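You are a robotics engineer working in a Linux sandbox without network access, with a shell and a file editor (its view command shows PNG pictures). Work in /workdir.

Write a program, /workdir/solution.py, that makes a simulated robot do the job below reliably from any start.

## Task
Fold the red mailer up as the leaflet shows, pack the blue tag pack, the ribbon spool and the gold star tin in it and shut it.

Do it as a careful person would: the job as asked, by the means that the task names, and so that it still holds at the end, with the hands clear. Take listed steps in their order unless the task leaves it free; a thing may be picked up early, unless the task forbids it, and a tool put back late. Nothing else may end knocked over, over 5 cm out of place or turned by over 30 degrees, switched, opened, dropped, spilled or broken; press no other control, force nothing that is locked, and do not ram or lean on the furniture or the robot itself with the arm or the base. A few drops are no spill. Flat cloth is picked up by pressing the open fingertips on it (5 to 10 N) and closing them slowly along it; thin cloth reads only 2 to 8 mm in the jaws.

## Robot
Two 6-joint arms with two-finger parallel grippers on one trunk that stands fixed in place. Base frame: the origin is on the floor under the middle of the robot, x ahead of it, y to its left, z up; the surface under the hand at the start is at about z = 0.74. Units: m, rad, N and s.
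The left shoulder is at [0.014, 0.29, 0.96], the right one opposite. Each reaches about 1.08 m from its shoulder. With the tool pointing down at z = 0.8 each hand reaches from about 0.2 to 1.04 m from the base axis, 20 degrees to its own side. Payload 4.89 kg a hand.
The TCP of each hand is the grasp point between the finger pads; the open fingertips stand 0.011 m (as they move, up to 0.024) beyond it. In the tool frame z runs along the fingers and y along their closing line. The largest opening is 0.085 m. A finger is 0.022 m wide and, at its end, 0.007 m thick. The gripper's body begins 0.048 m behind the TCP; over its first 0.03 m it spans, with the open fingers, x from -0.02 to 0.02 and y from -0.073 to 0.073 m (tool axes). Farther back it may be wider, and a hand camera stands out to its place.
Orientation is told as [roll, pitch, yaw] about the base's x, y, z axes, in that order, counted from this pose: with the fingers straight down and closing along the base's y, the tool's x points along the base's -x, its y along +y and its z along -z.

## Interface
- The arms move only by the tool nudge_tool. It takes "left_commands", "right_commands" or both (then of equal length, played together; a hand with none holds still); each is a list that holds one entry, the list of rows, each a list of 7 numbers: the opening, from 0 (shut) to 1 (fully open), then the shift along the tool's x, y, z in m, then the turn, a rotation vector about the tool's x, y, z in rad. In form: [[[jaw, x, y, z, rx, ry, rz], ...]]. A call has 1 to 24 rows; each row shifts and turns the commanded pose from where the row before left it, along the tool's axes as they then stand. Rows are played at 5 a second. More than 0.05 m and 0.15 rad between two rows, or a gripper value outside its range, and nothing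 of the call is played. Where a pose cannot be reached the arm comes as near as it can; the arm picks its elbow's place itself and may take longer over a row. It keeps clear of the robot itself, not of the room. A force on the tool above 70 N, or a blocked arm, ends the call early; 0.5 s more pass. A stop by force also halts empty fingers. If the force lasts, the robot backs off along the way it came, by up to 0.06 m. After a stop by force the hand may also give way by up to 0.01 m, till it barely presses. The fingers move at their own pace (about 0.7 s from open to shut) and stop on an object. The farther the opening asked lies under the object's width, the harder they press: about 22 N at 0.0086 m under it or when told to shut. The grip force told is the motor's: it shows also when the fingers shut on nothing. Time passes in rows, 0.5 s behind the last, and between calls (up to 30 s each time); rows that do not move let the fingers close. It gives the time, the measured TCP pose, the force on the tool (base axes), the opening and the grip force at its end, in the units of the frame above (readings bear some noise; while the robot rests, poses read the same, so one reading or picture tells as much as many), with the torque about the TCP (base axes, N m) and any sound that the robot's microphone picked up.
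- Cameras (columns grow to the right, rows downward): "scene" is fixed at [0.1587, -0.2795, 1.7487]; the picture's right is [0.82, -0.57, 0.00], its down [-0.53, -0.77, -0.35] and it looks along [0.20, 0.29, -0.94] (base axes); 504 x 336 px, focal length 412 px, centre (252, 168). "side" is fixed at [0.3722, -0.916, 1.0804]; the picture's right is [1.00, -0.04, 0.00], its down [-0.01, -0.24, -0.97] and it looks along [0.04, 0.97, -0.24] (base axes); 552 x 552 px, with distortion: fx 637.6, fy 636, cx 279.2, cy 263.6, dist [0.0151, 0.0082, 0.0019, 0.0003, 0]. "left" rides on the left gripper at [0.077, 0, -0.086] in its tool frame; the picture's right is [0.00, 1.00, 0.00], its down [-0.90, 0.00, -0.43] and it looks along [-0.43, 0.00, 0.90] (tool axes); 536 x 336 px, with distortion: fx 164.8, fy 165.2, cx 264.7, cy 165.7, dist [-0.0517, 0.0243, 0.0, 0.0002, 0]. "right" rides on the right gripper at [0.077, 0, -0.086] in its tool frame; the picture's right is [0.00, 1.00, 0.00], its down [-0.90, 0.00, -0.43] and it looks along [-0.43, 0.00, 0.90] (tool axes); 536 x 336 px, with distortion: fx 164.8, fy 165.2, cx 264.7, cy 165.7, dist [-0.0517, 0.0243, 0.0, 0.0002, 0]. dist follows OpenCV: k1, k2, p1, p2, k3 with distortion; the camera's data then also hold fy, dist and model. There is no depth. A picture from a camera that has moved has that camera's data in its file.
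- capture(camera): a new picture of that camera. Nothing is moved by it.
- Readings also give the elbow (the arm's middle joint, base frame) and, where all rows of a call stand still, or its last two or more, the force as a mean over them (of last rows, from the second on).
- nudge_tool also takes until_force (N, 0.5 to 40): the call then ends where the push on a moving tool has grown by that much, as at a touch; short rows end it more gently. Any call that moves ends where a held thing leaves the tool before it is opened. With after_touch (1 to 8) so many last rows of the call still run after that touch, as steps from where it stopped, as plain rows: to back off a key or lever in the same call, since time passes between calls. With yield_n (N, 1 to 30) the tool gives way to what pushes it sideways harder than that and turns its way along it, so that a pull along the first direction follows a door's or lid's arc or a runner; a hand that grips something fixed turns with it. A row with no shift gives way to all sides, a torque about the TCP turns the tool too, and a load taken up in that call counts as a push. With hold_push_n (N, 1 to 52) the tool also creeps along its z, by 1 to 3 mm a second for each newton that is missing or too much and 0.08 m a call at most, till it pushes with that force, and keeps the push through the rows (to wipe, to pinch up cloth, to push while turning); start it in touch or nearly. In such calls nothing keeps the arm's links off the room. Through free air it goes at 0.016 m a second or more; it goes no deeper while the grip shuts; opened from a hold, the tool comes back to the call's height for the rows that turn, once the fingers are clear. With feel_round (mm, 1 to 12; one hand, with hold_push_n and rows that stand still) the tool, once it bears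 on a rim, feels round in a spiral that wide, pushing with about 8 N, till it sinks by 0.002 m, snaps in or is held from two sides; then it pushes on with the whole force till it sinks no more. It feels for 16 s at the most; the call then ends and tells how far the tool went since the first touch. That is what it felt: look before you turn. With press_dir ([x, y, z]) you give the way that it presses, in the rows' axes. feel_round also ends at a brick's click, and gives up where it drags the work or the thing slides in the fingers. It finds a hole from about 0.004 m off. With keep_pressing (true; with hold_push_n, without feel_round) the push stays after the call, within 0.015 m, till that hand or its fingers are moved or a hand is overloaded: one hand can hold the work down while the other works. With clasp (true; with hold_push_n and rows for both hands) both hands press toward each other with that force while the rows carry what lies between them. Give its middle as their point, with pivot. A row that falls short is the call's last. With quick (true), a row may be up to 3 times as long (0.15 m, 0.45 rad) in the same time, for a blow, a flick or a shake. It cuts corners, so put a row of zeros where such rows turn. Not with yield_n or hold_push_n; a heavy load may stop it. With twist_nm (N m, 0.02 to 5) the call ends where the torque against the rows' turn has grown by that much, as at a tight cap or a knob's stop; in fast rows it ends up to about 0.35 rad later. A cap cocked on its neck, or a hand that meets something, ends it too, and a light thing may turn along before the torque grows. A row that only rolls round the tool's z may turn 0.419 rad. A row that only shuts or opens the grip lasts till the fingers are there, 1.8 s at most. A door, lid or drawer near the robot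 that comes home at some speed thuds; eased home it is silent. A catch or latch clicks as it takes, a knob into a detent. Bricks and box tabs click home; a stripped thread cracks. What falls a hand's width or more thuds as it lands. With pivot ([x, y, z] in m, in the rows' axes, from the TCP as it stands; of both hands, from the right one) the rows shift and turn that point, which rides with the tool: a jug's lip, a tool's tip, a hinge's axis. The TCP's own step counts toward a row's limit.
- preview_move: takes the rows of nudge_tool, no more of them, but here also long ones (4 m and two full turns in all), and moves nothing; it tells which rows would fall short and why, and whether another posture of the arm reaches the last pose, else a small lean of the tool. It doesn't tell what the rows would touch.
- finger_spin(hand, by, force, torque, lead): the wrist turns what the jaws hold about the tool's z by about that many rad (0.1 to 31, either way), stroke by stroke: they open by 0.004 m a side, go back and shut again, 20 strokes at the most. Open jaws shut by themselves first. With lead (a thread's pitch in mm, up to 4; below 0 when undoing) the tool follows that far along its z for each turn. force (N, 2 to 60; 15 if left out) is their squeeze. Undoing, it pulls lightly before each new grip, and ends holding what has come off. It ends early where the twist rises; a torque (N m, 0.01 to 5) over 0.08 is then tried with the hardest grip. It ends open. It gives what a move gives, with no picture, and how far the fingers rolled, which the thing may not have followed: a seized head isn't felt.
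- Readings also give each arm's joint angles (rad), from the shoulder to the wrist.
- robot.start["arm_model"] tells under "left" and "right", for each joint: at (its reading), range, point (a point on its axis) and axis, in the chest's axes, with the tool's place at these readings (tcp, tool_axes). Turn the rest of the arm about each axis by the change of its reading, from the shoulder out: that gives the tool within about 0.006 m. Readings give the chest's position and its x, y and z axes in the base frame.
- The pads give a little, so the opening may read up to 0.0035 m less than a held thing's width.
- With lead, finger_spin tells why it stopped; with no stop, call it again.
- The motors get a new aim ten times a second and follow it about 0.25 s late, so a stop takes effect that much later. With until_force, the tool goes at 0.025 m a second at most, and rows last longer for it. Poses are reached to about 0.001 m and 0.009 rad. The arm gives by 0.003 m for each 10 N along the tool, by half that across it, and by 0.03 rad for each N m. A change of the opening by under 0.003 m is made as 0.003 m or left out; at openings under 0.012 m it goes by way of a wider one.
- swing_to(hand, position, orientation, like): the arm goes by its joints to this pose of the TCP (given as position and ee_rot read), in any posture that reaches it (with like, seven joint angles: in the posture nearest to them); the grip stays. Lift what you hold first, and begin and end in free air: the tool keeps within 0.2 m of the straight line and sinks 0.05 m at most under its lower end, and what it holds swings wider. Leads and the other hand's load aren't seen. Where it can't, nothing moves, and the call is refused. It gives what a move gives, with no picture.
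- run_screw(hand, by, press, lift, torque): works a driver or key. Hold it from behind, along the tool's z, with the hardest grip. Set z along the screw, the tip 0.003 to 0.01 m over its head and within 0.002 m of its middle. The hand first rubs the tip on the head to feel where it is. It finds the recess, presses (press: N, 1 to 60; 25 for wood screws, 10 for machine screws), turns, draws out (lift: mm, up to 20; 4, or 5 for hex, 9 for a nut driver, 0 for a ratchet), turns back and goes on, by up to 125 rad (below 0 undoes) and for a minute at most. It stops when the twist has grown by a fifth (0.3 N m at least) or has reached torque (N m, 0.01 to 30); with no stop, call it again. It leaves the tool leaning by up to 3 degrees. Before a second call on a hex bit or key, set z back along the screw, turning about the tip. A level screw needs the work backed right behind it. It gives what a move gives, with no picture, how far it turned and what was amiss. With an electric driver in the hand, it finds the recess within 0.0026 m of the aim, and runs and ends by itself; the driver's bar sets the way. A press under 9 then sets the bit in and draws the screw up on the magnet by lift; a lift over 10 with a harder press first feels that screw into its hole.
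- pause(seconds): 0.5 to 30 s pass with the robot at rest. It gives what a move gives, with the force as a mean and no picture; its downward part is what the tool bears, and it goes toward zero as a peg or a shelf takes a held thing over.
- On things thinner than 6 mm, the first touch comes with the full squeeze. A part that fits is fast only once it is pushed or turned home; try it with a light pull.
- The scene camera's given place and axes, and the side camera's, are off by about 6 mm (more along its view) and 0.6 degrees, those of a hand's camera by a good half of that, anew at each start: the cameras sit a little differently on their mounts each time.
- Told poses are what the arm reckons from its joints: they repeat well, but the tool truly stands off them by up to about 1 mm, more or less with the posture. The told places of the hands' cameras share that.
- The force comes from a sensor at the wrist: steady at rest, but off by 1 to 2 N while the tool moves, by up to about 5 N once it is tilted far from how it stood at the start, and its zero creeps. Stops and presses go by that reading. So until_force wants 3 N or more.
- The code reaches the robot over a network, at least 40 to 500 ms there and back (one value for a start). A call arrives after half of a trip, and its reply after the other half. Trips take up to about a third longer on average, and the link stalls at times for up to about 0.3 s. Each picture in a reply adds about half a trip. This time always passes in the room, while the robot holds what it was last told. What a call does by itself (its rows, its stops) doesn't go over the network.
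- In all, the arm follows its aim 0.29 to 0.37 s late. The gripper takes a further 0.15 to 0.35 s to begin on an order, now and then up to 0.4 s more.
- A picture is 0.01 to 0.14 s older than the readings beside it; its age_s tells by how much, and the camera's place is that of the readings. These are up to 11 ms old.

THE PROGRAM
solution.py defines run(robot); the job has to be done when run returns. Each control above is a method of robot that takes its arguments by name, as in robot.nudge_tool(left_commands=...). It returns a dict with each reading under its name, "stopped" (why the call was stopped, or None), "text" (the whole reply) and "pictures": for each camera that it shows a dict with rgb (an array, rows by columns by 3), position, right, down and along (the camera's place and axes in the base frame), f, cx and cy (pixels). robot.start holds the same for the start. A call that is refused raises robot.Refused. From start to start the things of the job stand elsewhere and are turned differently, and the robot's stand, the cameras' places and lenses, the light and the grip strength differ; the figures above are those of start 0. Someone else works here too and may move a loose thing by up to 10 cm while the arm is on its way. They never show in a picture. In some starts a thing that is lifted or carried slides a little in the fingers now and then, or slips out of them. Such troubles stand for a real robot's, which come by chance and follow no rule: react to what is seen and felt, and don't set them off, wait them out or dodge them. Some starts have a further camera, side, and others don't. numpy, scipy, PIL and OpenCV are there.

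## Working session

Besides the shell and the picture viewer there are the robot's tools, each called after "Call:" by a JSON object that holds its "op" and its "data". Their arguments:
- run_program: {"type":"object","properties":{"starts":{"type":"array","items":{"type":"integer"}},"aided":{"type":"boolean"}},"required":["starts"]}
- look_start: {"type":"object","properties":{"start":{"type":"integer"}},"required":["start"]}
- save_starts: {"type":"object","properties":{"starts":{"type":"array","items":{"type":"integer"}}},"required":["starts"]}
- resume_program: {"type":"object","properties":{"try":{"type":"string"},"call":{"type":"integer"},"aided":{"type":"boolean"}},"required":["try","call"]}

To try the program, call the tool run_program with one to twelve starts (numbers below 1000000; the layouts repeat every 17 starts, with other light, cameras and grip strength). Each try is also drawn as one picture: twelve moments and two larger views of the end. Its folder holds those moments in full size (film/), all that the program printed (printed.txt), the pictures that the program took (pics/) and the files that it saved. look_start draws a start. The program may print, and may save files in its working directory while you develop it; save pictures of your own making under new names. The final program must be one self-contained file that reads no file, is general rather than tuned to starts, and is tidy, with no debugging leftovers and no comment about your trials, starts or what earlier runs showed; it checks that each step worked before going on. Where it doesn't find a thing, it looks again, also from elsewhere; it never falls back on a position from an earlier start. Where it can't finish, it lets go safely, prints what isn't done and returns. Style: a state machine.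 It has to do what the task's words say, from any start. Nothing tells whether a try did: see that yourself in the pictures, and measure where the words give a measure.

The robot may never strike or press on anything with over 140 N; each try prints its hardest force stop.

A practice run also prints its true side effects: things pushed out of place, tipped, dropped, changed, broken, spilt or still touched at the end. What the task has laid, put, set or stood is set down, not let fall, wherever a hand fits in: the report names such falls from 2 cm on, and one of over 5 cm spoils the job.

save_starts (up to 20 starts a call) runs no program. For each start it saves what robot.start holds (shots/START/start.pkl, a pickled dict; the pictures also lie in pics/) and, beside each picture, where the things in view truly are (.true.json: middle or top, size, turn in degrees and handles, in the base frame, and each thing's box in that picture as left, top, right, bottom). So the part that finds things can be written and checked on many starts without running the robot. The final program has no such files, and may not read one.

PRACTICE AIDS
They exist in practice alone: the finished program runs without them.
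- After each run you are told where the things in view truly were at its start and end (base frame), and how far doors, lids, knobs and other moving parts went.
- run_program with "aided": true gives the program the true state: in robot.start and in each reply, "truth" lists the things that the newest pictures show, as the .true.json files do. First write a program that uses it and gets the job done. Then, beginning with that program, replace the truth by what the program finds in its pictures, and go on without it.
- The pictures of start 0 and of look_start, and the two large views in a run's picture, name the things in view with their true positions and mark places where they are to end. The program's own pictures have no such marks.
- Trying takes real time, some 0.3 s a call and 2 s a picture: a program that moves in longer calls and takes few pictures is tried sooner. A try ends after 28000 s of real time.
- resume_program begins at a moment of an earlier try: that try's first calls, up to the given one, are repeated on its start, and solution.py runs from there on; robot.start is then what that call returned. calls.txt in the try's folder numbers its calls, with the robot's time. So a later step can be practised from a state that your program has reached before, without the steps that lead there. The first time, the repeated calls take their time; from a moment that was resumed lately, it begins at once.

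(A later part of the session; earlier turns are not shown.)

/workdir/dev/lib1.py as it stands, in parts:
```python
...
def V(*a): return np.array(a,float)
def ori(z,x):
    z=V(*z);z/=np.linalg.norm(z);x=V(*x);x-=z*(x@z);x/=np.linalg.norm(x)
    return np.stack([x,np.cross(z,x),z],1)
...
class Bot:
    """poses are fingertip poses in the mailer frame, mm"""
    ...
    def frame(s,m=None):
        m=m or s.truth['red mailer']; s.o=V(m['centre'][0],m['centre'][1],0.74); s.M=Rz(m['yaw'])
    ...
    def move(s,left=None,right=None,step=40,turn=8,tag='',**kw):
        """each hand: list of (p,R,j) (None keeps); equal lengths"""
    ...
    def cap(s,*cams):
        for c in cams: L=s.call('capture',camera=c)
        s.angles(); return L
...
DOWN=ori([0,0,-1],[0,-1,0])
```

View /workdir/tmp/a.png

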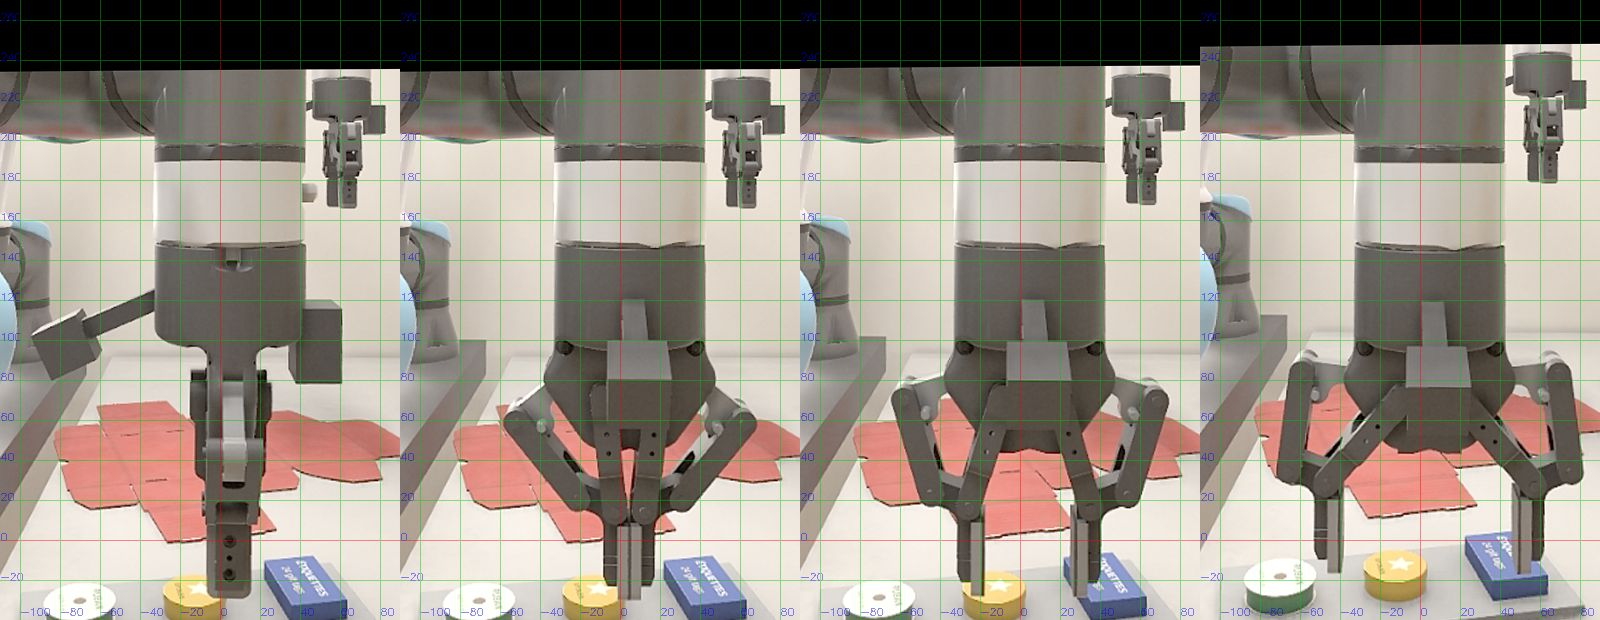

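```bash
cd /workdir
cat > dev/prim.py <<'E'
HAND={1:'right',-1:'left'}
def mir(s,v): return V(s*v[0],v[1],v[2])
def tool(s,z,x): return ori(mir(s,z),mir(s,x))
def lean(s,t,cam=(0,-1,0),ty=0):
    return tool(s,(-np.tan(t*D),-np.tan(ty*D),-1),cam)
def ang(b,n): return b.truth['red mailer '+n]['now']
def reframe(b):
    m=b.truth['red mailer']; c=V(*m['centre'][:2]); num=0
    for n,t in b.now.items():
        ref={'right outer wall':(93.5,0),'left outer wall':(-93.5,0),'front wall':(0,-61.5),'back wall':(0,61.5)}
    b.frame(m)
def edge_lift(b,s,hinge,u,L,R,pre,top=60,da=5,tag=''):
    """hinge: point on the hinge line, u: outward direction"""
    h=HAND[s]; hinge=V(*hinge); u=V(*u)
    def at(a,p): return (hinge+u*(7+(L-p)*np.cos(a*D))+V(0,0,(L-p)*np.sin(a*D)-0.3),)
    b.move(**{h:[(hinge+u*(L+15)+V(0,0,12),R,0)]})
    b.move(**{h:[(hinge+u*(L+15)+V(0,0,-0.3),)]},step=4)
    b.move(**{h:[at(0,pre)]},step=3)
    A=[1,2.5,4.5,7]+list(range(10,top+1,da))
    b.move(**{h:[at(a,pre) for a in A]},tag=tag)
    b.move(**{h:[(hinge+u*(L+15)+V(0,0,L+10),)]},step=20,tag='rest')
E
cat > dev/e8.py <<'E'
def run(robot):
    b=Bot(robot)
    b.cap('side')
    HL=lean(-1,40)
    X=28
    RY=tool(1,(0,0,-1),(1,0,0))
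    b.move(left=((X,0,120),HL,0),right=((X,-150,120),RY,0))
    b.move(left=[((X,0,12),),((X,0,4),),((X,0,-1),),((X,0,-6),)])
    edge_lift(b,1,(X,-61.5,0),(0,-1,0),72.4,RY,11,tag='front')
    b.move(left=[((X,0,20),),((-30,0,20),)],right=[((100,-150,100),),((260,0,60),DOWN)])
    b.frame()
    b.move(left=[((-30,0,12),),((-30,0,4),),((-30,0,-1),),((-30,0,-6),)])
    edge_lift(b,1,(170,0,0),(1,0,0),73.3,DOWN,7,top=70,tag='right')
    b.move(left=[((-30,0,20),),((0,190,20),)],right=[((260,0,100),),((0,335,80),RY)])
    b.frame()
    b.move(left=[((0,190,12),),((0,190,4),),((0,190,-1),),((0,190,-6),)])
    edge_lift(b,1,(0,254.1,0),(0,1,0),66,RY,10,tag='tuck')
    b.cap('side')
E
cat dev/lib1.py dev/prim.py dev/e8.py > solution.py
```

```text
(no output)
```

Call:
{"op": "run_program", "data": {"starts": [9,14], "aided": true}}

```text
start 9: the program ran to its end; ended at 46 s after 23 calls; force stops 0; side effects: gift mailer lid is still touched; picture: runs/015_start9/film.png
truly, at the start (base frame, m): red mailer middle [0.441, 0.099, 0.741], turned -81.0 degrees; blue tag pack middle [0.577, -0.21, 0.756], turned -80.0 degrees; red mailer inside top [0.445, 0.1, 0.743], turned -81.0 degrees; ribbon spool middle [0.399, -0.24, 0.756], turned -80.0 degrees; gold star tin middle [0.488, -0.225, 0.756], turned -80.0 degrees; red mailer back wall middle [0.538, 0.115, 0.741], turned to -0.0 degrees (shut 90.0, open 0.0); red mailer left back ear middle [0.518, 0.231, 0.741], turned to 0.0 degrees (shut 90.0, open 0.0); red mailer lid middle [0.633, 0.131, 0.741], turned to -0.0 degrees (shut 90.0, open 0.0); red mailer left lid wing middle [0.616, 0.239, 0.741], turned to 0.0 degrees (shut 90.0, open 0.0); red mailer left outer wall middle [0.42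, 0.227, 0.741], turned to 0.0 degrees (shut 90.0, open 0.0); red mailer right back ear middle [0.556, -0.001, 0.741], turned to 0.0 degrees (shut 90.0, open 0.0); red mailer right lid wing middle [0.651, 0.023, 0.741], turned to 0.0 degrees (shut 90.0, open 0.0); red mailer left wall top middle [0.414, 0.267, 0.741], turned to 0.0 degrees (shut 90.0, open 0.0); goods board middle [0.488, -0.225, 0.744], turned -80.0 degrees; red mailer tuck flap middle [0.725, 0.146, 0.741], turned to -0.0 degrees (shut 90.0, open 0.0); red mailer right outer wall middle [0.463, -0.029, 0.741], turned to 0.0 degrees (shut 90.0, open 0.0)
truly, at the end (base frame, m): red mailer middle [0.443, 0.102, 0.742], turned -81.0 degrees; blue tag pack middle [0.577, -0.21, 0.756], turned -80.0 degrees; red mailer inside top [0.447, 0.103, 0.743], turned -81.0 degrees; ribbon spool middle [0.399, -0.24, 0.756], turned -80.0 degrees; gold star tin middle [0.458, -0.228, 0.756], turned -80.0 degrees; red mailer lid middle [0.635, 0.134, 0.741], turned to 0.0 degrees (shut 90.0, open 0.0); red mailer tuck flap middle [0.724, 0.149, 0.756], turned to 25.2 degrees (shut 90.0, open 0.0); red mailer left lid wing middle [0.617, 0.242, 0.742], turned to 0.1 degrees (shut 90.0, open 0.0); red mailer back wall middle [0.54, 0.118, 0.742], turned to -0.0 degrees (shut 90.0, open 0.0); red mailer right lid wing middle [0.653, 0.026, 0.742], turned to 0.1 degrees (shut 90.0, open 0.0); red mailer left back ear middle [0.519, 0.234, 0.742], turned to 0.0 degrees (shut 90.0, open 0.0); mailer leaflet middle [0.92, 0.192, 0.873], turned -97.0 degrees; red mailer right back ear middle [0.558, 0.002, 0.742], turned to 0.0 degrees (shut 90.0, open 0.0); red mailer left outer wall middle [0.422, 0.23, 0.742], turned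 to 0.0 degrees (shut 90.0, open 0.0); red mailer right outer wall middle [0.465, -0.026, 0.742], turned to 0.0 degrees (shut 90.0, open 0.0); red mailer left wall top middle [0.415, 0.269, 0.742], turned to 0.0 degrees (shut 90.0, open 0.0)
truly, parts that move: red mailer back wall turns from 90 (shut) to 0 (open) degrees: -0 at the start, -0 to -0 on the way, -0 at the end; red mailer left back ear turns from 90 (shut) to 0 (open) degrees: 0 at the start, 0 to 0 on the way, 0 at the end; red mailer lid turns from 90 (shut) to 0 (open) degrees: -0 at the start, -0 to -0 on the way, 0 at the end; red mailer left lid wing turns from 90 (shut) to 0 (open) degrees: 0 at the start, 0 to 0.1 on the way, 0.1 at the end; red mailer left outer wall turns from 90 (shut) to 0 (open) degrees: 0 at the start, 0 to 0.1 on the way, 0 at the end; red mailer right back ear turns from 90 (shut) to 0 (open) degrees: 0 at the start, 0 to 0 on the way, 0 at the end; red mailer right lid wing turns from 90 (shut) to 0 (open) degrees: 0 at the start, 0 to 0.1 on the way, 0.1 at the end; red mailer left wall top turns from 90 (shut) to 0 (open) degrees: 0 at the start, 0 to 0 on the way, 0 at the end
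>>  @0,0,1 y-81
#2  t=3.7 |l 27.7,-0.0,120.3 e-0.3,-0.0,0.3 F-0.3,1.4,0.0 |r 28.0,-150.7,119.3 e0.0,-0.7,-0.7 F0.8,0.9,0.1  >> 
#3  t=5.6 |l 28.0,-0.6,4.7 e-0.0,-0.6,10.7 F-0.3,-2.8,30.7  >>  @0,1,1 y-81
#4  t=6.8 |r 28.4,-150.2,12.4 e0.4,-1.3,0.4 F0.2,-0.1,0.7  >> 
#5  t=8.3 |r 27.7,-150.0,-0.2 e-0.3,-1.1,0.1 F-0.1,-0.4,1.2  >> 
#6  t=10.4 |r 28.3,-136.1,-0.2 e0.3,-6.2,0.1 F0.5,-12.7,4.1  >>  @-1,2,1 y-80
#7 front t=14.0 |r 28.5,-105.2,56.8 e0.5,-6.0,3.9 F3.4,-15.6,13.4  >> F=52 @0,5,1 y-80
#8 rest t=15.3 |r 28.0,-149.4,82.2 e-0.0,-0.5,-0.2 F0.2,-0.1,-0.2  >> F=22 @0,5,1 y-80
#9  t=18.8 |l -29.3,-0.2,20.8 e0.7,-0.2,0.8 F-0.6,1.6,-0.3 |r 260.2,-0.4,60.4 e0.2,-0.4,0.4 F-0.0,-0.2,-0.7  >> F=22 @1,4,2 y-80
#10  t=20.2 |l -29.7,0.2,4.9 e0.3,0.2,10.9 F-1.0,-3.0,32.7  >> F=22 @0,0,1 y-80
#11  t=21.4 |r 258.4,-1.8,12.3 e0.1,-1.8,0.3 F0.5,-0.3,0.5  >> 
#12  t=22.9 |r 258.0,-1.6,-0.1 e-0.3,-1.6,0.2 F-0.1,-0.4,0.3  >> 
#13  t=24.5 |r 247.2,-0.8,0.1 e3.9,-0.8,0.4 F9.9,-0.6,0.0  >> F=22 @-2,0,1 y-80
#14 right t=28.6 |r 201.7,-0.8,65.8 e2.1,-0.8,3.8 F6.7,-2.9,11.8  >> F=22 Rt=4 Ri=64 @-2,0,1 y-80
#15 rest t=30.1 |r 258.6,-1.4,83.7 e0.3,-1.4,0.4 F-0.7,-0.4,-0.3  >> F=22 Ri=29 @-2,0,1 y-80
#16  t=33.4 |l 0.3,189.4,20.8 e0.3,-0.6,0.8 F-0.9,1.5,0.1 |r -0.0,333.4,79.8 e-0.0,-1.6,-0.2 F0.6,-0.9,0.9  >>  @-2,0,1 y-80
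#17  t=34.9 |l 0.3,190.2,4.6 e0.3,0.2,10.6 F-0.6,-4.8,26.7  >>  @0,0,2 y-80
#18  t=36.1 |r 0.1,333.8,11.8 e0.1,-1.3,-0.2 F0.2,-0.2,0.1  >> 
#19  t=38.5 |r 0.7,333.9,-0.0 e0.7,-1.2,0.3 F0.6,-1.6,3.5  >> 
#20  t=40.4 |r 1.8,323.3,0.3 e1.8,6.2,0.6 F-1.8,22.4,-0.2  >>  @-1,-2,2 y-81
#21 tuck t=44.0 |r 1.8,293.2,55.3 e1.8,4.1,7.1 F0.1,12.1,12.9  >> tuck=57 @-1,-2,2 y-81
#22 rest t=45.5 |r 1.3,333.3,74.6 e1.3,-1.8,-1.4 F0.3,-0.4,0.1  >> tuck=25 @-1,-2,2 y-81
>>

start 14: the program ran to its end; ended at 56 s after 23 calls; force stops 0; side effects: gift mailer lid is still touched; picture: runs/015_start14/film.png
truly, at the start (base frame, m): red mailer middle [0.447, 0.252, 0.741], turned -84.0 degrees; blue tag pack middle [0.574, -0.131, 0.756], turned -86.0 degrees; red mailer inside top [0.451, 0.253, 0.743], turned -84.0 degrees; ribbon spool middle [0.394, -0.143, 0.756], turned -86.0 degrees; gold star tin middle [0.484, -0.137, 0.756], turned -86.0 degrees; goods board middle [0.484, -0.137, 0.744], turned -86.0 degrees; red mailer back wall middle [0.545, 0.262, 0.741], turned to -0.0 degrees (shut 90.0, open 0.0); red mailer left back ear middle [0.531, 0.379, 0.741], turned to 0.0 degrees (shut 90.0, open 0.0); red mailer lid middle [0.641, 0.272, 0.741], turned to -0.0 degrees (shut 90.0, open 0.0); red mailer left lid wing middle [0.63, 0.381, 0.741], turned to 0.0 degrees (shut 90.0, open 0.0); red mailer left outer wall middle [0.434, 0.382, 0.741], turned to 0.0 degrees (shut 90.0, open 0.0); red mailer right back ear middle [0.555, 0.145, 0.741], turned to 0.0 degrees (shut 90.0, open 0.0); red mailer right lid wing middle [0.652, 0.163, 0.741], turned to 0.0 degrees (shut 90.0, open 0.0); red mailer left wall top middle [0.43, 0.421, 0.741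], turned to 0.0 degrees (shut 90.0, open 0.0); red mailer tuck flap middle [0.733, 0.281, 0.741], turned to -0.0 degrees (shut 90.0, open 0.0); red mailer right outer wall middle [0.46, 0.123, 0.741], turned to 0.0 degrees (shut 90.0, open 0.0)
truly, at the end (base frame, m): red mailer middle [0.448, 0.252, 0.742], turned -84.0 degrees; blue tag pack middle [0.574, -0.131, 0.756], turned -86.0 degrees; red mailer inside top [0.451, 0.253, 0.743], turned -84.0 degrees; ribbon spool middle [0.394, -0.143, 0.756], turned -86.0 degrees; gold star tin middle [0.484, -0.137, 0.756], turned -86.0 degrees; red mailer lid middle [0.641, 0.272, 0.741], turned to 0.0 degrees (shut 90.0, open 0.0); red mailer back wall middle [0.545, 0.262, 0.741], turned to -0.0 degrees (shut 90.0, open 0.0); red mailer left lid wing middle [0.63, 0.381, 0.742], turned to 0.1 degrees (shut 90.0, open 0.0); red mailer left back ear middle [0.532, 0.379, 0.742], turned to 0.0 degrees (shut 90.0, open 0.0); red mailer tuck flap middle [0.733, 0.281, 0.741], turned to 0.0 degrees (shut 90.0, open 0.0); red mailer right lid wing middle [0.652, 0.163, 0.742], turned to 0.1 degrees (shut 90.0, open 0.0); red mailer right back ear middle [0.556, 0.145, 0.742], turned to 0.0 degrees (shut 90.0, open 0.0); red mailer left outer wall middle [0.434, 0.382, 0.742], turned to 0.0 degrees (shut 90.0, open 0.0); red mailer left wall top middle [0.43, 0.421, 0.742], turned to -0.0 degrees (shut 90.0, open 0.0); red mailer right outer wall middle [0.461, 0.123, 0.742], turned to -0.0 degrees (shut 90.0, open 0.0); mailer leaflet middle [0.951, 0.215, 0.873], turned -82.0 degrees
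truly, parts that move: red mailer back wall turns from 90 (shut) to 0 (open) degrees: -0 at the start, -0 to -0 on the way, -0 at the end; red mailer left back ear turns from 90 (shut) to 0 (open) degrees: 0 at the start, 0 to 0 on the way, 0 at the end; red mailer lid turns from 90 (shut) to 0 (open) degrees: -0 at the start, -0 to -0 on the way, 0 at the end; red mailer left lid wing turns from 90 (shut) to 0 (open) degrees: 0 at the start, 0 to 0.1 on the way, 0.1 at the end; red mailer left outer wall turns from 90 (shut) to 0 (open) degrees: 0 at the start, 0 to 0 on the way, 0 at the end; red mailer right back ear turns from 90 (shut) to 0 (open) degrees: 0 at the start, 0 to 0 on the way, 0 at the end; red mailer right lid wing turns from 90 (shut) to 0 (open) degrees: 0 at the start, 0 to 0.1 on the way, 0.1 at the end; red mailer left wall top turns from 90 (shut) to 0 (open) degrees: 0 at the start, 0 to 0 on the way, -0 at the end
>>  @0,0,1 y-84
#2  t=4.6 |l 28.0,0.0,119.9 e0.0,0.0,-0.1 F-0.3,-0.3,1.0 |r 27.9,-150.3,120.5 e-0.1,-0.3,0.5 F0.1,0.7,0.3  >> 
#3  t=7.0 |l 27.7,0.2,6.1 e-0.3,0.2,12.1 F0.7,-6.1,43.4  >> 
#4  t=8.6 |r 28.5,-150.1,12.5 e0.5,-1.2,0.5 F-0.6,0.4,0.5  >> 
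#5  t=10.4 |r 28.5,-149.7,-0.0 e0.5,-0.8,0.3 F-0.0,0.5,0.1  >> 
#6  t=12.9 |r 28.0,-131.4,2.6 e0.0,-1.5,2.9 F-0.4,-3.5,6.3  >> 
#7 front t=17.0 |r 28.4,-100.4,53.5 e0.4,-1.2,0.6 F-0.0,-0.1,-0.2  >> 
#8 rest t=19.4 |r 28.3,-149.5,82.3 e0.3,-0.6,-0.1 F0.0,0.1,0.1  >> 
#9  t=24.1 |l -29.9,-0.0,20.3 e0.1,-0.0,0.3 F0.2,0.3,1.0 |r 260.4,-0.6,60.3 e0.4,-0.6,0.3 F-0.8,-0.0,0.5  >>  @0,0,2 y-84
#10  t=26.0 |l -30.0,-0.1,5.8 e-0.0,-0.1,11.8 F2.1,-6.1,41.8  >>  @0,0,1 y-84
#11  t=28.2 |r 258.7,0.2,11.8 e0.4,0.2,-0.2 F-0.7,0.7,0.1  >> 
#12  t=30.0 |r 258.2,-0.4,0.2 e-0.1,-0.4,0.5 F0.0,0.1,0.3  >> 
#13  t=32.0 |r 244.2,0.5,2.2 e0.9,0.5,2.5 F2.8,-0.7,6.7  >> 
#14 right t=36.5 |r 200.7,0.1,62.5 e1.0,0.1,0.5 F0.3,-0.0,-0.5  >> 
#15 rest t=38.3 |r 259.2,-0.5,83.1 e0.9,-0.5,-0.2 F-0.6,0.2,-0.4  >> 
#16  t=41.7 |l -5.3,157.8,19.6 e-5.3,-32.2,-0.4 F-0.7,-0.4,0.9 |r 57.0,261.6,83.6 e57.0,-73.4,3.6 F-0.6,-0.1,-0.2  >>  @0,0,2 y-84
#17  t=43.5 |l -5.6,158.0,6.0 e-5.6,-32.0,12.0 F1.0,-7.4,32.9  >> 
#18  t=44.9 |r 56.6,261.4,16.8 e56.6,-73.7,4.8 F-0.6,0.1,-0.1  >> 
#19  t=46.8 |r 57.2,262.4,3.6 e57.2,-72.7,3.9 F-0.2,0.2,0.5  >> 
#20  t=49.2 |r 50.8,245.0,4.0 e50.8,-72.1,4.3 F-0.2,0.3,-0.5  >> 
#21 tuck t=53.2 |r 41.8,218.5,52.0 e41.8,-70.6,3.8 F-0.3,0.3,-0.1  >>  @0,1,2 y-84
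#22 rest t=54.9 |r 57.2,261.9,80.3 e57.2,-73.2,4.3 F-0.1,-0.1,-0.3  >> 
>>
```

```bash
cd /workdir; for d in $(ls -d runs/* | tail -2); do echo $d; cut -c1-150 $d/printed.txt | grep -v '|l'; done
```

```text
runs/015_start14
>>  @0,0,1 y-84
#4  t=8.6 |r 28.5,-150.1,12.5 e0.5,-1.2,0.5 F-0.6,0.4,0.5  >> 
#5  t=10.4 |r 28.5,-149.7,-0.0 e0.5,-0.8,0.3 F-0.0,0.5,0.1  >> 
#6  t=12.9 |r 28.0,-131.4,2.6 e0.0,-1.5,2.9 F-0.4,-3.5,6.3  >> 
#7 front t=17.0 |r 28.4,-100.4,53.5 e0.4,-1.2,0.6 F-0.0,-0.1,-0.2  >> 
#8 rest t=19.4 |r 28.3,-149.5,82.3 e0.3,-0.6,-0.1 F0.0,0.1,0.1  >> 
#11  t=28.2 |r 258.7,0.2,11.8 e0.4,0.2,-0.2 F-0.7,0.7,0.1  >> 
#12  t=30.0 |r 258.2,-0.4,0.2 e-0.1,-0.4,0.5 F0.0,0.1,0.3  >> 
#13  t=32.0 |r 244.2,0.5,2.2 e0.9,0.5,2.5 F2.8,-0.7,6.7  >> 
#14 right t=36.5 |r 200.7,0.1,62.5 e1.0,0.1,0.5 F0.3,-0.0,-0.5  >> 
#15 rest t=38.3 |r 259.2,-0.5,83.1 e0.9,-0.5,-0.2 F-0.6,0.2,-0.4  >> 
#18  t=44.9 |r 56.6,261.4,16.8 e56.6,-73.7,4.8 F-0.6,0.1,-0.1  >> 
#19  t=46.8 |r 57.2,262.4,3.6 e57.2,-72.7,3.9 F-0.2,0.2,0.5  >> 
#20  t=49.2 |r 50.8,245.0,4.0 e50.8,-72.1,4.3 F-0.2,0.3,-0.5  >> 
#21 tuck t=53.2 |r 41.8,218.5,52.0 e41.8,-70.6,3.8 F-0.3,0.3,-0.1  >>  @0,1,2 y-84
#22 rest t=54.9 |r 57.2,261.9,80.3 e57.2,-73.2,4.3 F-0.1,-0.1,-0.3  >> 
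>> 
runs/015_start9
>>  @0,0,1 y-81
#4  t=6.8 |r 28.4,-150.2,12.4 e0.4,-1.3,0.4 F0.2,-0.1,0.7  >> 
#5  t=8.3 |r 27.7,-150.0,-0.2 e-0.3,-1.1,0.1 F-0.1,-0.4,1.2  >> 
#6  t=10.4 |r 28.3,-136.1,-0.2 e0.3,-6.2,0.1 F0.5,-12.7,4.1  >>  @-1,2,1 y-80
#7 front t=14.0 |r 28.5,-105.2,56.8 e0.5,-6.0,3.9 F3.4,-15.6,13.4  >> F=52 @0,5,1 y-80
#8 rest t=15.3 |r 28.0,-149.4,82.2 e-0.0,-0.5,-0.2 F0.2,-0.1,-0.2  >> F=22 @0,5,1 y-80
#11  t=21.4 |r 258.4,-1.8,12.3 e0.1,-1.8,0.3 F0.5,-0.3,0.5  >> 
#12  t=22.9 |r 258.0,-1.6,-0.1 e-0.3,-1.6,0.2 F-0.1,-0.4,0.3  >> 
#13  t=24.5 |r 247.2,-0.8,0.1 e3.9,-0.8,0.4 F9.9,-0.6,0.0  >> F=22 @-2,0,1 y-80
#14 right t=28.6 |r 201.7,-0.8,65.8 e2.1,-0.8,3.8 F6.7,-2.9,11.8  >> F=22 Rt=4 Ri=64 @-2,0,1 y-80
#15 rest t=30.1 |r 258.6,-1.4,83.7 e0.3,-1.4,0.4 F-0.7,-0.4,-0.3  >> F=22 Ri=29 @-2,0,1 y-80
#18  t=36.1 |r 0.1,333.8,11.8 e0.1,-1.3,-0.2 F0.2,-0.2,0.1  >> 
#19  t=38.5 |r 0.7,333.9,-0.0 e0.7,-1.2,0.3 F0.6,-1.6,3.5  >> 
#20  t=40.4 |r 1.8,323.3,0.3 e1.8,6.2,0.6 F-1.8,22.4,-0.2  >>  @-1,-2,2 y-81
#21 tuck t=44.0 |r 1.8,293.2,55.3 e1.8,4.1,7.1 F0.1,12.1,12.9  >> tuck=57 @-1,-2,2 y-81
#22 rest t=45.5 |r 1.3,333.3,74.6 e1.3,-1.8,-1.4 F0.3,-0.4,0.1  >> tuck=25 @-1,-2,2 y-81
>> 
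```

```bash
cd /workdir; ls; ls dev runs; cat dev/lib1.py; cat dev/prim.py; cat dev/e8.py
```

```text
dev
pics
runs
shots
solution.py
start0
tmp
dev:
e1.py
e2.py
e3.py
e4.py
e5.py
e6.py
e7.py
e8.py
last.sh
lib0.py
lib1.py
m.py
ortho.py
prim.py

runs:
002_start0
003_start9
004_start9
005_start9
006_start9
007_start9
008_start9
009_start9
010_start9
011_start9
012_start9
013_start9
014_start0
015_start14
015_start9
import numpy as np, cv2, json, pickle, os, time
from scipy.spatial.transform import Rotation as Rot
np.set_printoptions(precision=4,suppress=True,linewidth=200)
R0=np.diag([-1.,1.,-1.])
D=np.pi/180
def rpy2R(rpy): return Rot.from_euler('xyz',rpy).as_matrix()@R0
def R2rpy(R): return Rot.from_matrix(R@R0).as_euler('xyz')
def rv(v): return Rot.from_rotvec(v).as_matrix()
def Rx(a): return rv([a*D,0,0])
def Ry(a): return rv([0,a*D,0])
def Rz(a): return rv([0,0,a*D])
def V(*a): return np.array(a,float)
def ori(z,x):
    z=V(*z);z/=np.linalg.norm(z);x=V(*x);x-=z*(x@z);x/=np.linalg.norm(x)
    return np.stack([x,np.cross(z,x),z],1)
def tipz(j):
    y=0.037-0.0427*(1-j)
    return 0.011+np.sqrt(0.0575**2-y*y)-0.044
SHORT={'front wall':'F','back wall':'B','lid':'lid','tuck flap':'tuck','right lid wing':'Rw','left lid wing':'Lw','right back ear':'RBe','left back ear':'LBe','right front ear':'RFe','left front ear':'LFe','right outer wall':'Ro','right wall top':'Rt','right inner wall':'Ri','left outer wall':'Lo','left wall top':'Lt','left inner wall':'Li'}
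class Bot:
    """poses are fingertip poses in the mailer frame, mm"""
    def __init__(s,robot,resume=None):
        s.r=robot; s.last=robot.start; s.p={};s.R={};s.j={}; s.n=0
        for h in('left','right'): s.sync(h); s.j[h]=min(1,s.last[h+'_grip_width']/0.085)
        s.truth={}; s.states={}; s.x={}
        if resume:
            import glob
            s.states={k:v for k,v in pickle.load(open(glob.glob(f'/workdir/runs/{resume[0]:03d}_*')[0]+'/states.pkl','rb')).items() if k<=resume[1]}
            s.__dict__.update(pickle.loads(s.states[resume[1]])); s.note()
        else: s.note(); s.frame()
    def save(s):
        s.states[s.n]=pickle.dumps({k:getattr(s,k) for k in ('p','R','j','n','o','M','truth','x')}); pickle.dump(s.states,open('states.pkl','wb'))
    def note(s):
        s.now={t['name']:t for t in s.last.get('truth',[])}; s.truth.update(s.now)
    def frame(s,m=None):
        m=m or s.truth['red mailer']; s.o=V(m['centre'][0],m['centre'][1],0.74); s.M=Rz(m['yaw'])
    def sync(s,h):
        s.p[h]=np.array(s.last[h+'_position'],float); s.R[h]=rpy2R(s.last[h+'_ee_rot'])
    def world(s,p,R,j):
        R=s.M@R; return s.o+s.M@V(*p)/1000-R[:,2]*tipz(j),R
    def local(s,h,meas=False):
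        p,R=(np.array(s.last[h+'_position']),rpy2R(s.last[h+'_ee_rot'])) if meas else (s.p[h],s.R[h])
        return s.M.T@(p+R[:,2]*tipz(s.j[h])-s.o)*1000,s.M.T@R,s.j[h]
    def call(s,name,**kw):
        s.n+=1; L=getattr(s.r,name)(**kw)
        if 'time' in L: s.last=L
        if 'truth' in L: s.last['truth']=L['truth']; s.note()
        s.save()
        return L
    def move(s,left=None,right=None,step=40,turn=8,tag='',**kw):
        """each hand: list of (p,R,j) (None keeps); equal lengths"""
        W={h:([w] if isinstance(w,tuple) else w) for h,w in(('left',left),('right',right)) if w is not None}
        cur={h:s.local(h) for h in W}; seq={h:[] for h in W}
        for i in range(max(map(len,W.values()))):
            tg={};n=1
            for h in W:
                w=tuple(W[h][min(i,len(W[h])-1)])+(None,None)
                t=[cur[h][k] if w[k] is None else w[k] for k in range(3)]; t[0]=V(*t[0]); tg[h]=t
                ang=np.linalg.norm(Rot.from_matrix(cur[h][1].T@t[1]).as_rotvec())/D
                n=max(n,int(np.ceil(np.linalg.norm(t[0]-cur[h][0])/step-1e-6)),int(np.ceil(ang/turn-1e-6)))
            for h in W:
                a,t=cur[h],tg[h]; w=Rot.from_matrix(a[1].T@t[1]).as_rotvec()
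                for k in range(1,n+1):
                    j=a[2]+(t[2]-a[2])*k/n
                    seq[h].append((*s.world(a[0]+(t[0]-a[0])*k/n,a[1]@rv(w*k/n),j),j))
                cur[h]=t
        N=len(next(iter(seq.values())))
        for k in range(0,N,24):
            cmd={}
            for h in W:
                rows=[]
                for p,R,j in seq[h][k:k+24]:
                    rows.append([float(v) for v in (min(1,max(0,j)),*(s.R[h].T@(p-s.p[h])),*Rot.from_matrix(s.R[h].T@R).as_rotvec())]); s.p[h],s.R[h],s.j[h]=p,R,j
                cmd[h+'_commands']=[rows]
            L=s.call('nudge_tool',**cmd,**kw)
            if L['stopped'] or kw.get('hold_push_n') or kw.get('yield_n'):
                for h in W: s.sync(h)
                s.save()
                if L['stopped']: break
        s.show(tag,W); return L
    def show(s,tag='',hands=('left','right')):
        L=s.last; t=f"#{s.n} {tag} t={L['time']}"
        for h in hands:
            m=s.local(h,True)[0]
            f=lambda v:','.join(f'{a:.1f}' for a in v)
            t+=f" |{h[0]} {f(m)} e{f(m-s.local(h)[0])} F{f(s.M.T@L[h+'_contact_force'])}"+(f" w{L[h+'_grip_width']*1000:.1f}" if L[h+'_grip_width']>0.0004 else '')
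        print(t, (L['stopped'] or '').replace('the force on the tool changed by as much as was asked; the commanded pose now lies on the row\'s line, as far along as the tool got','FORCE'), *[l for l in L['text'].split('\n') if 'sound' in l or 'hear' in l], end=' ')
        s.angles()
    def angles(s):
        t=' '.join(f"{v}={s.now['red mailer '+k]['now']:.0f}" for k,v in SHORT.items() if 'red mailer '+k in s.now and abs(s.now['red mailer '+k]['now'])>0.5)
        if 'red mailer' in s.now:
            m=s.now['red mailer']; t+=" @%d,%d,%d"%tuple(np.round(s.M.T@(V(*m['centre'])-s.o)*1000))+f" y{m['yaw']:.0f}"+(f" tilt{m['tilt']}" if m['tilt'] else '')
        print('>>',t if t!=getattr(s,'prev',None) else '')
        s.prev=t
    def cap(s,*cams):
        for c in cams: L=s.call('capture',camera=c)
        s.angles(); return L
    def pause(s,t):
        s.call('pause',seconds=t); s.show('pause',())
DOWN=ori([0,0,-1],[0,-1,0])
HAND={1:'right',-1:'left'}
def mir(s,v): return V(s*v[0],v[1],v[2])
def tool(s,z,x): return ori(mir(s,z),mir(s,x))
def lean(s,t,cam=(0,-1,0),ty=0):
    return tool(s,(-np.tan(t*D),-np.tan(ty*D),-1),cam)
def ang(b,n): return b.truth['red mailer '+n]['now']
def reframe(b):
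    m=b.truth['red mailer']; c=V(*m['centre'][:2]); num=0
    for n,t in b.now.items():
        ref={'right outer wall':(93.5,0),'left outer wall':(-93.5,0),'front wall':(0,-61.5),'back wall':(0,61.5)}
    b.frame(m)
def edge_lift(b,s,hinge,u,L,R,pre,top=60,da=5,tag=''):
    """hinge: point on the hinge line, u: outward direction"""
    h=HAND[s]; hinge=V(*hinge); u=V(*u)
    def at(a,p): return (hinge+u*(7+(L-p)*np.cos(a*D))+V(0,0,(L-p)*np.sin(a*D)-0.3),)
    b.move(**{h:[(hinge+u*(L+15)+V(0,0,12),R,0)]})
    b.move(**{h:[(hinge+u*(L+15)+V(0,0,-0.3),)]},step=4)
    b.move(**{h:[at(0,pre)]},step=3)
    A=[1,2.5,4.5,7]+list(range(10,top+1,da))
    b.move(**{h:[at(a,pre) for a in A]},tag=tag)
    b.move(**{h:[(hinge+u*(L+15)+V(0,0,L+10),)]},step=20,tag='rest')
def run(robot):
    b=Bot(robot)
    b.cap('side')
    HL=lean(-1,40)
    X=28
    RY=tool(1,(0,0,-1),(1,0,0))
    b.move(left=((X,0,120),HL,0),right=((X,-150,120),RY,0))
    b.move(left=[((X,0,12),),((X,0,4),),((X,0,-1),),((X,0,-6),)])
    edge_lift(b,1,(X,-61.5,0),(0,-1,0),72.4,RY,11,tag='front')
    b.move(left=[((X,0,20),),((-30,0,20),)],right=[((100,-150,100),),((260,0,60),DOWN)])
    b.frame()
    b.move(left=[((-30,0,12),),((-30,0,4),),((-30,0,-1),),((-30,0,-6),)])
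    edge_lift(b,1,(170,0,0),(1,0,0),73.3,DOWN,7,top=70,tag='right')
    b.move(left=[((-30,0,20),),((0,190,20),)],right=[((260,0,100),),((0,335,80),RY)])
    b.frame()
    b.move(left=[((0,190,12),),((0,190,4),),((0,190,-1),),((0,190,-6),)])
    edge_lift(b,1,(0,254.1,0),(0,1,0),66,RY,10,tag='tuck')
    b.cap('side')
```

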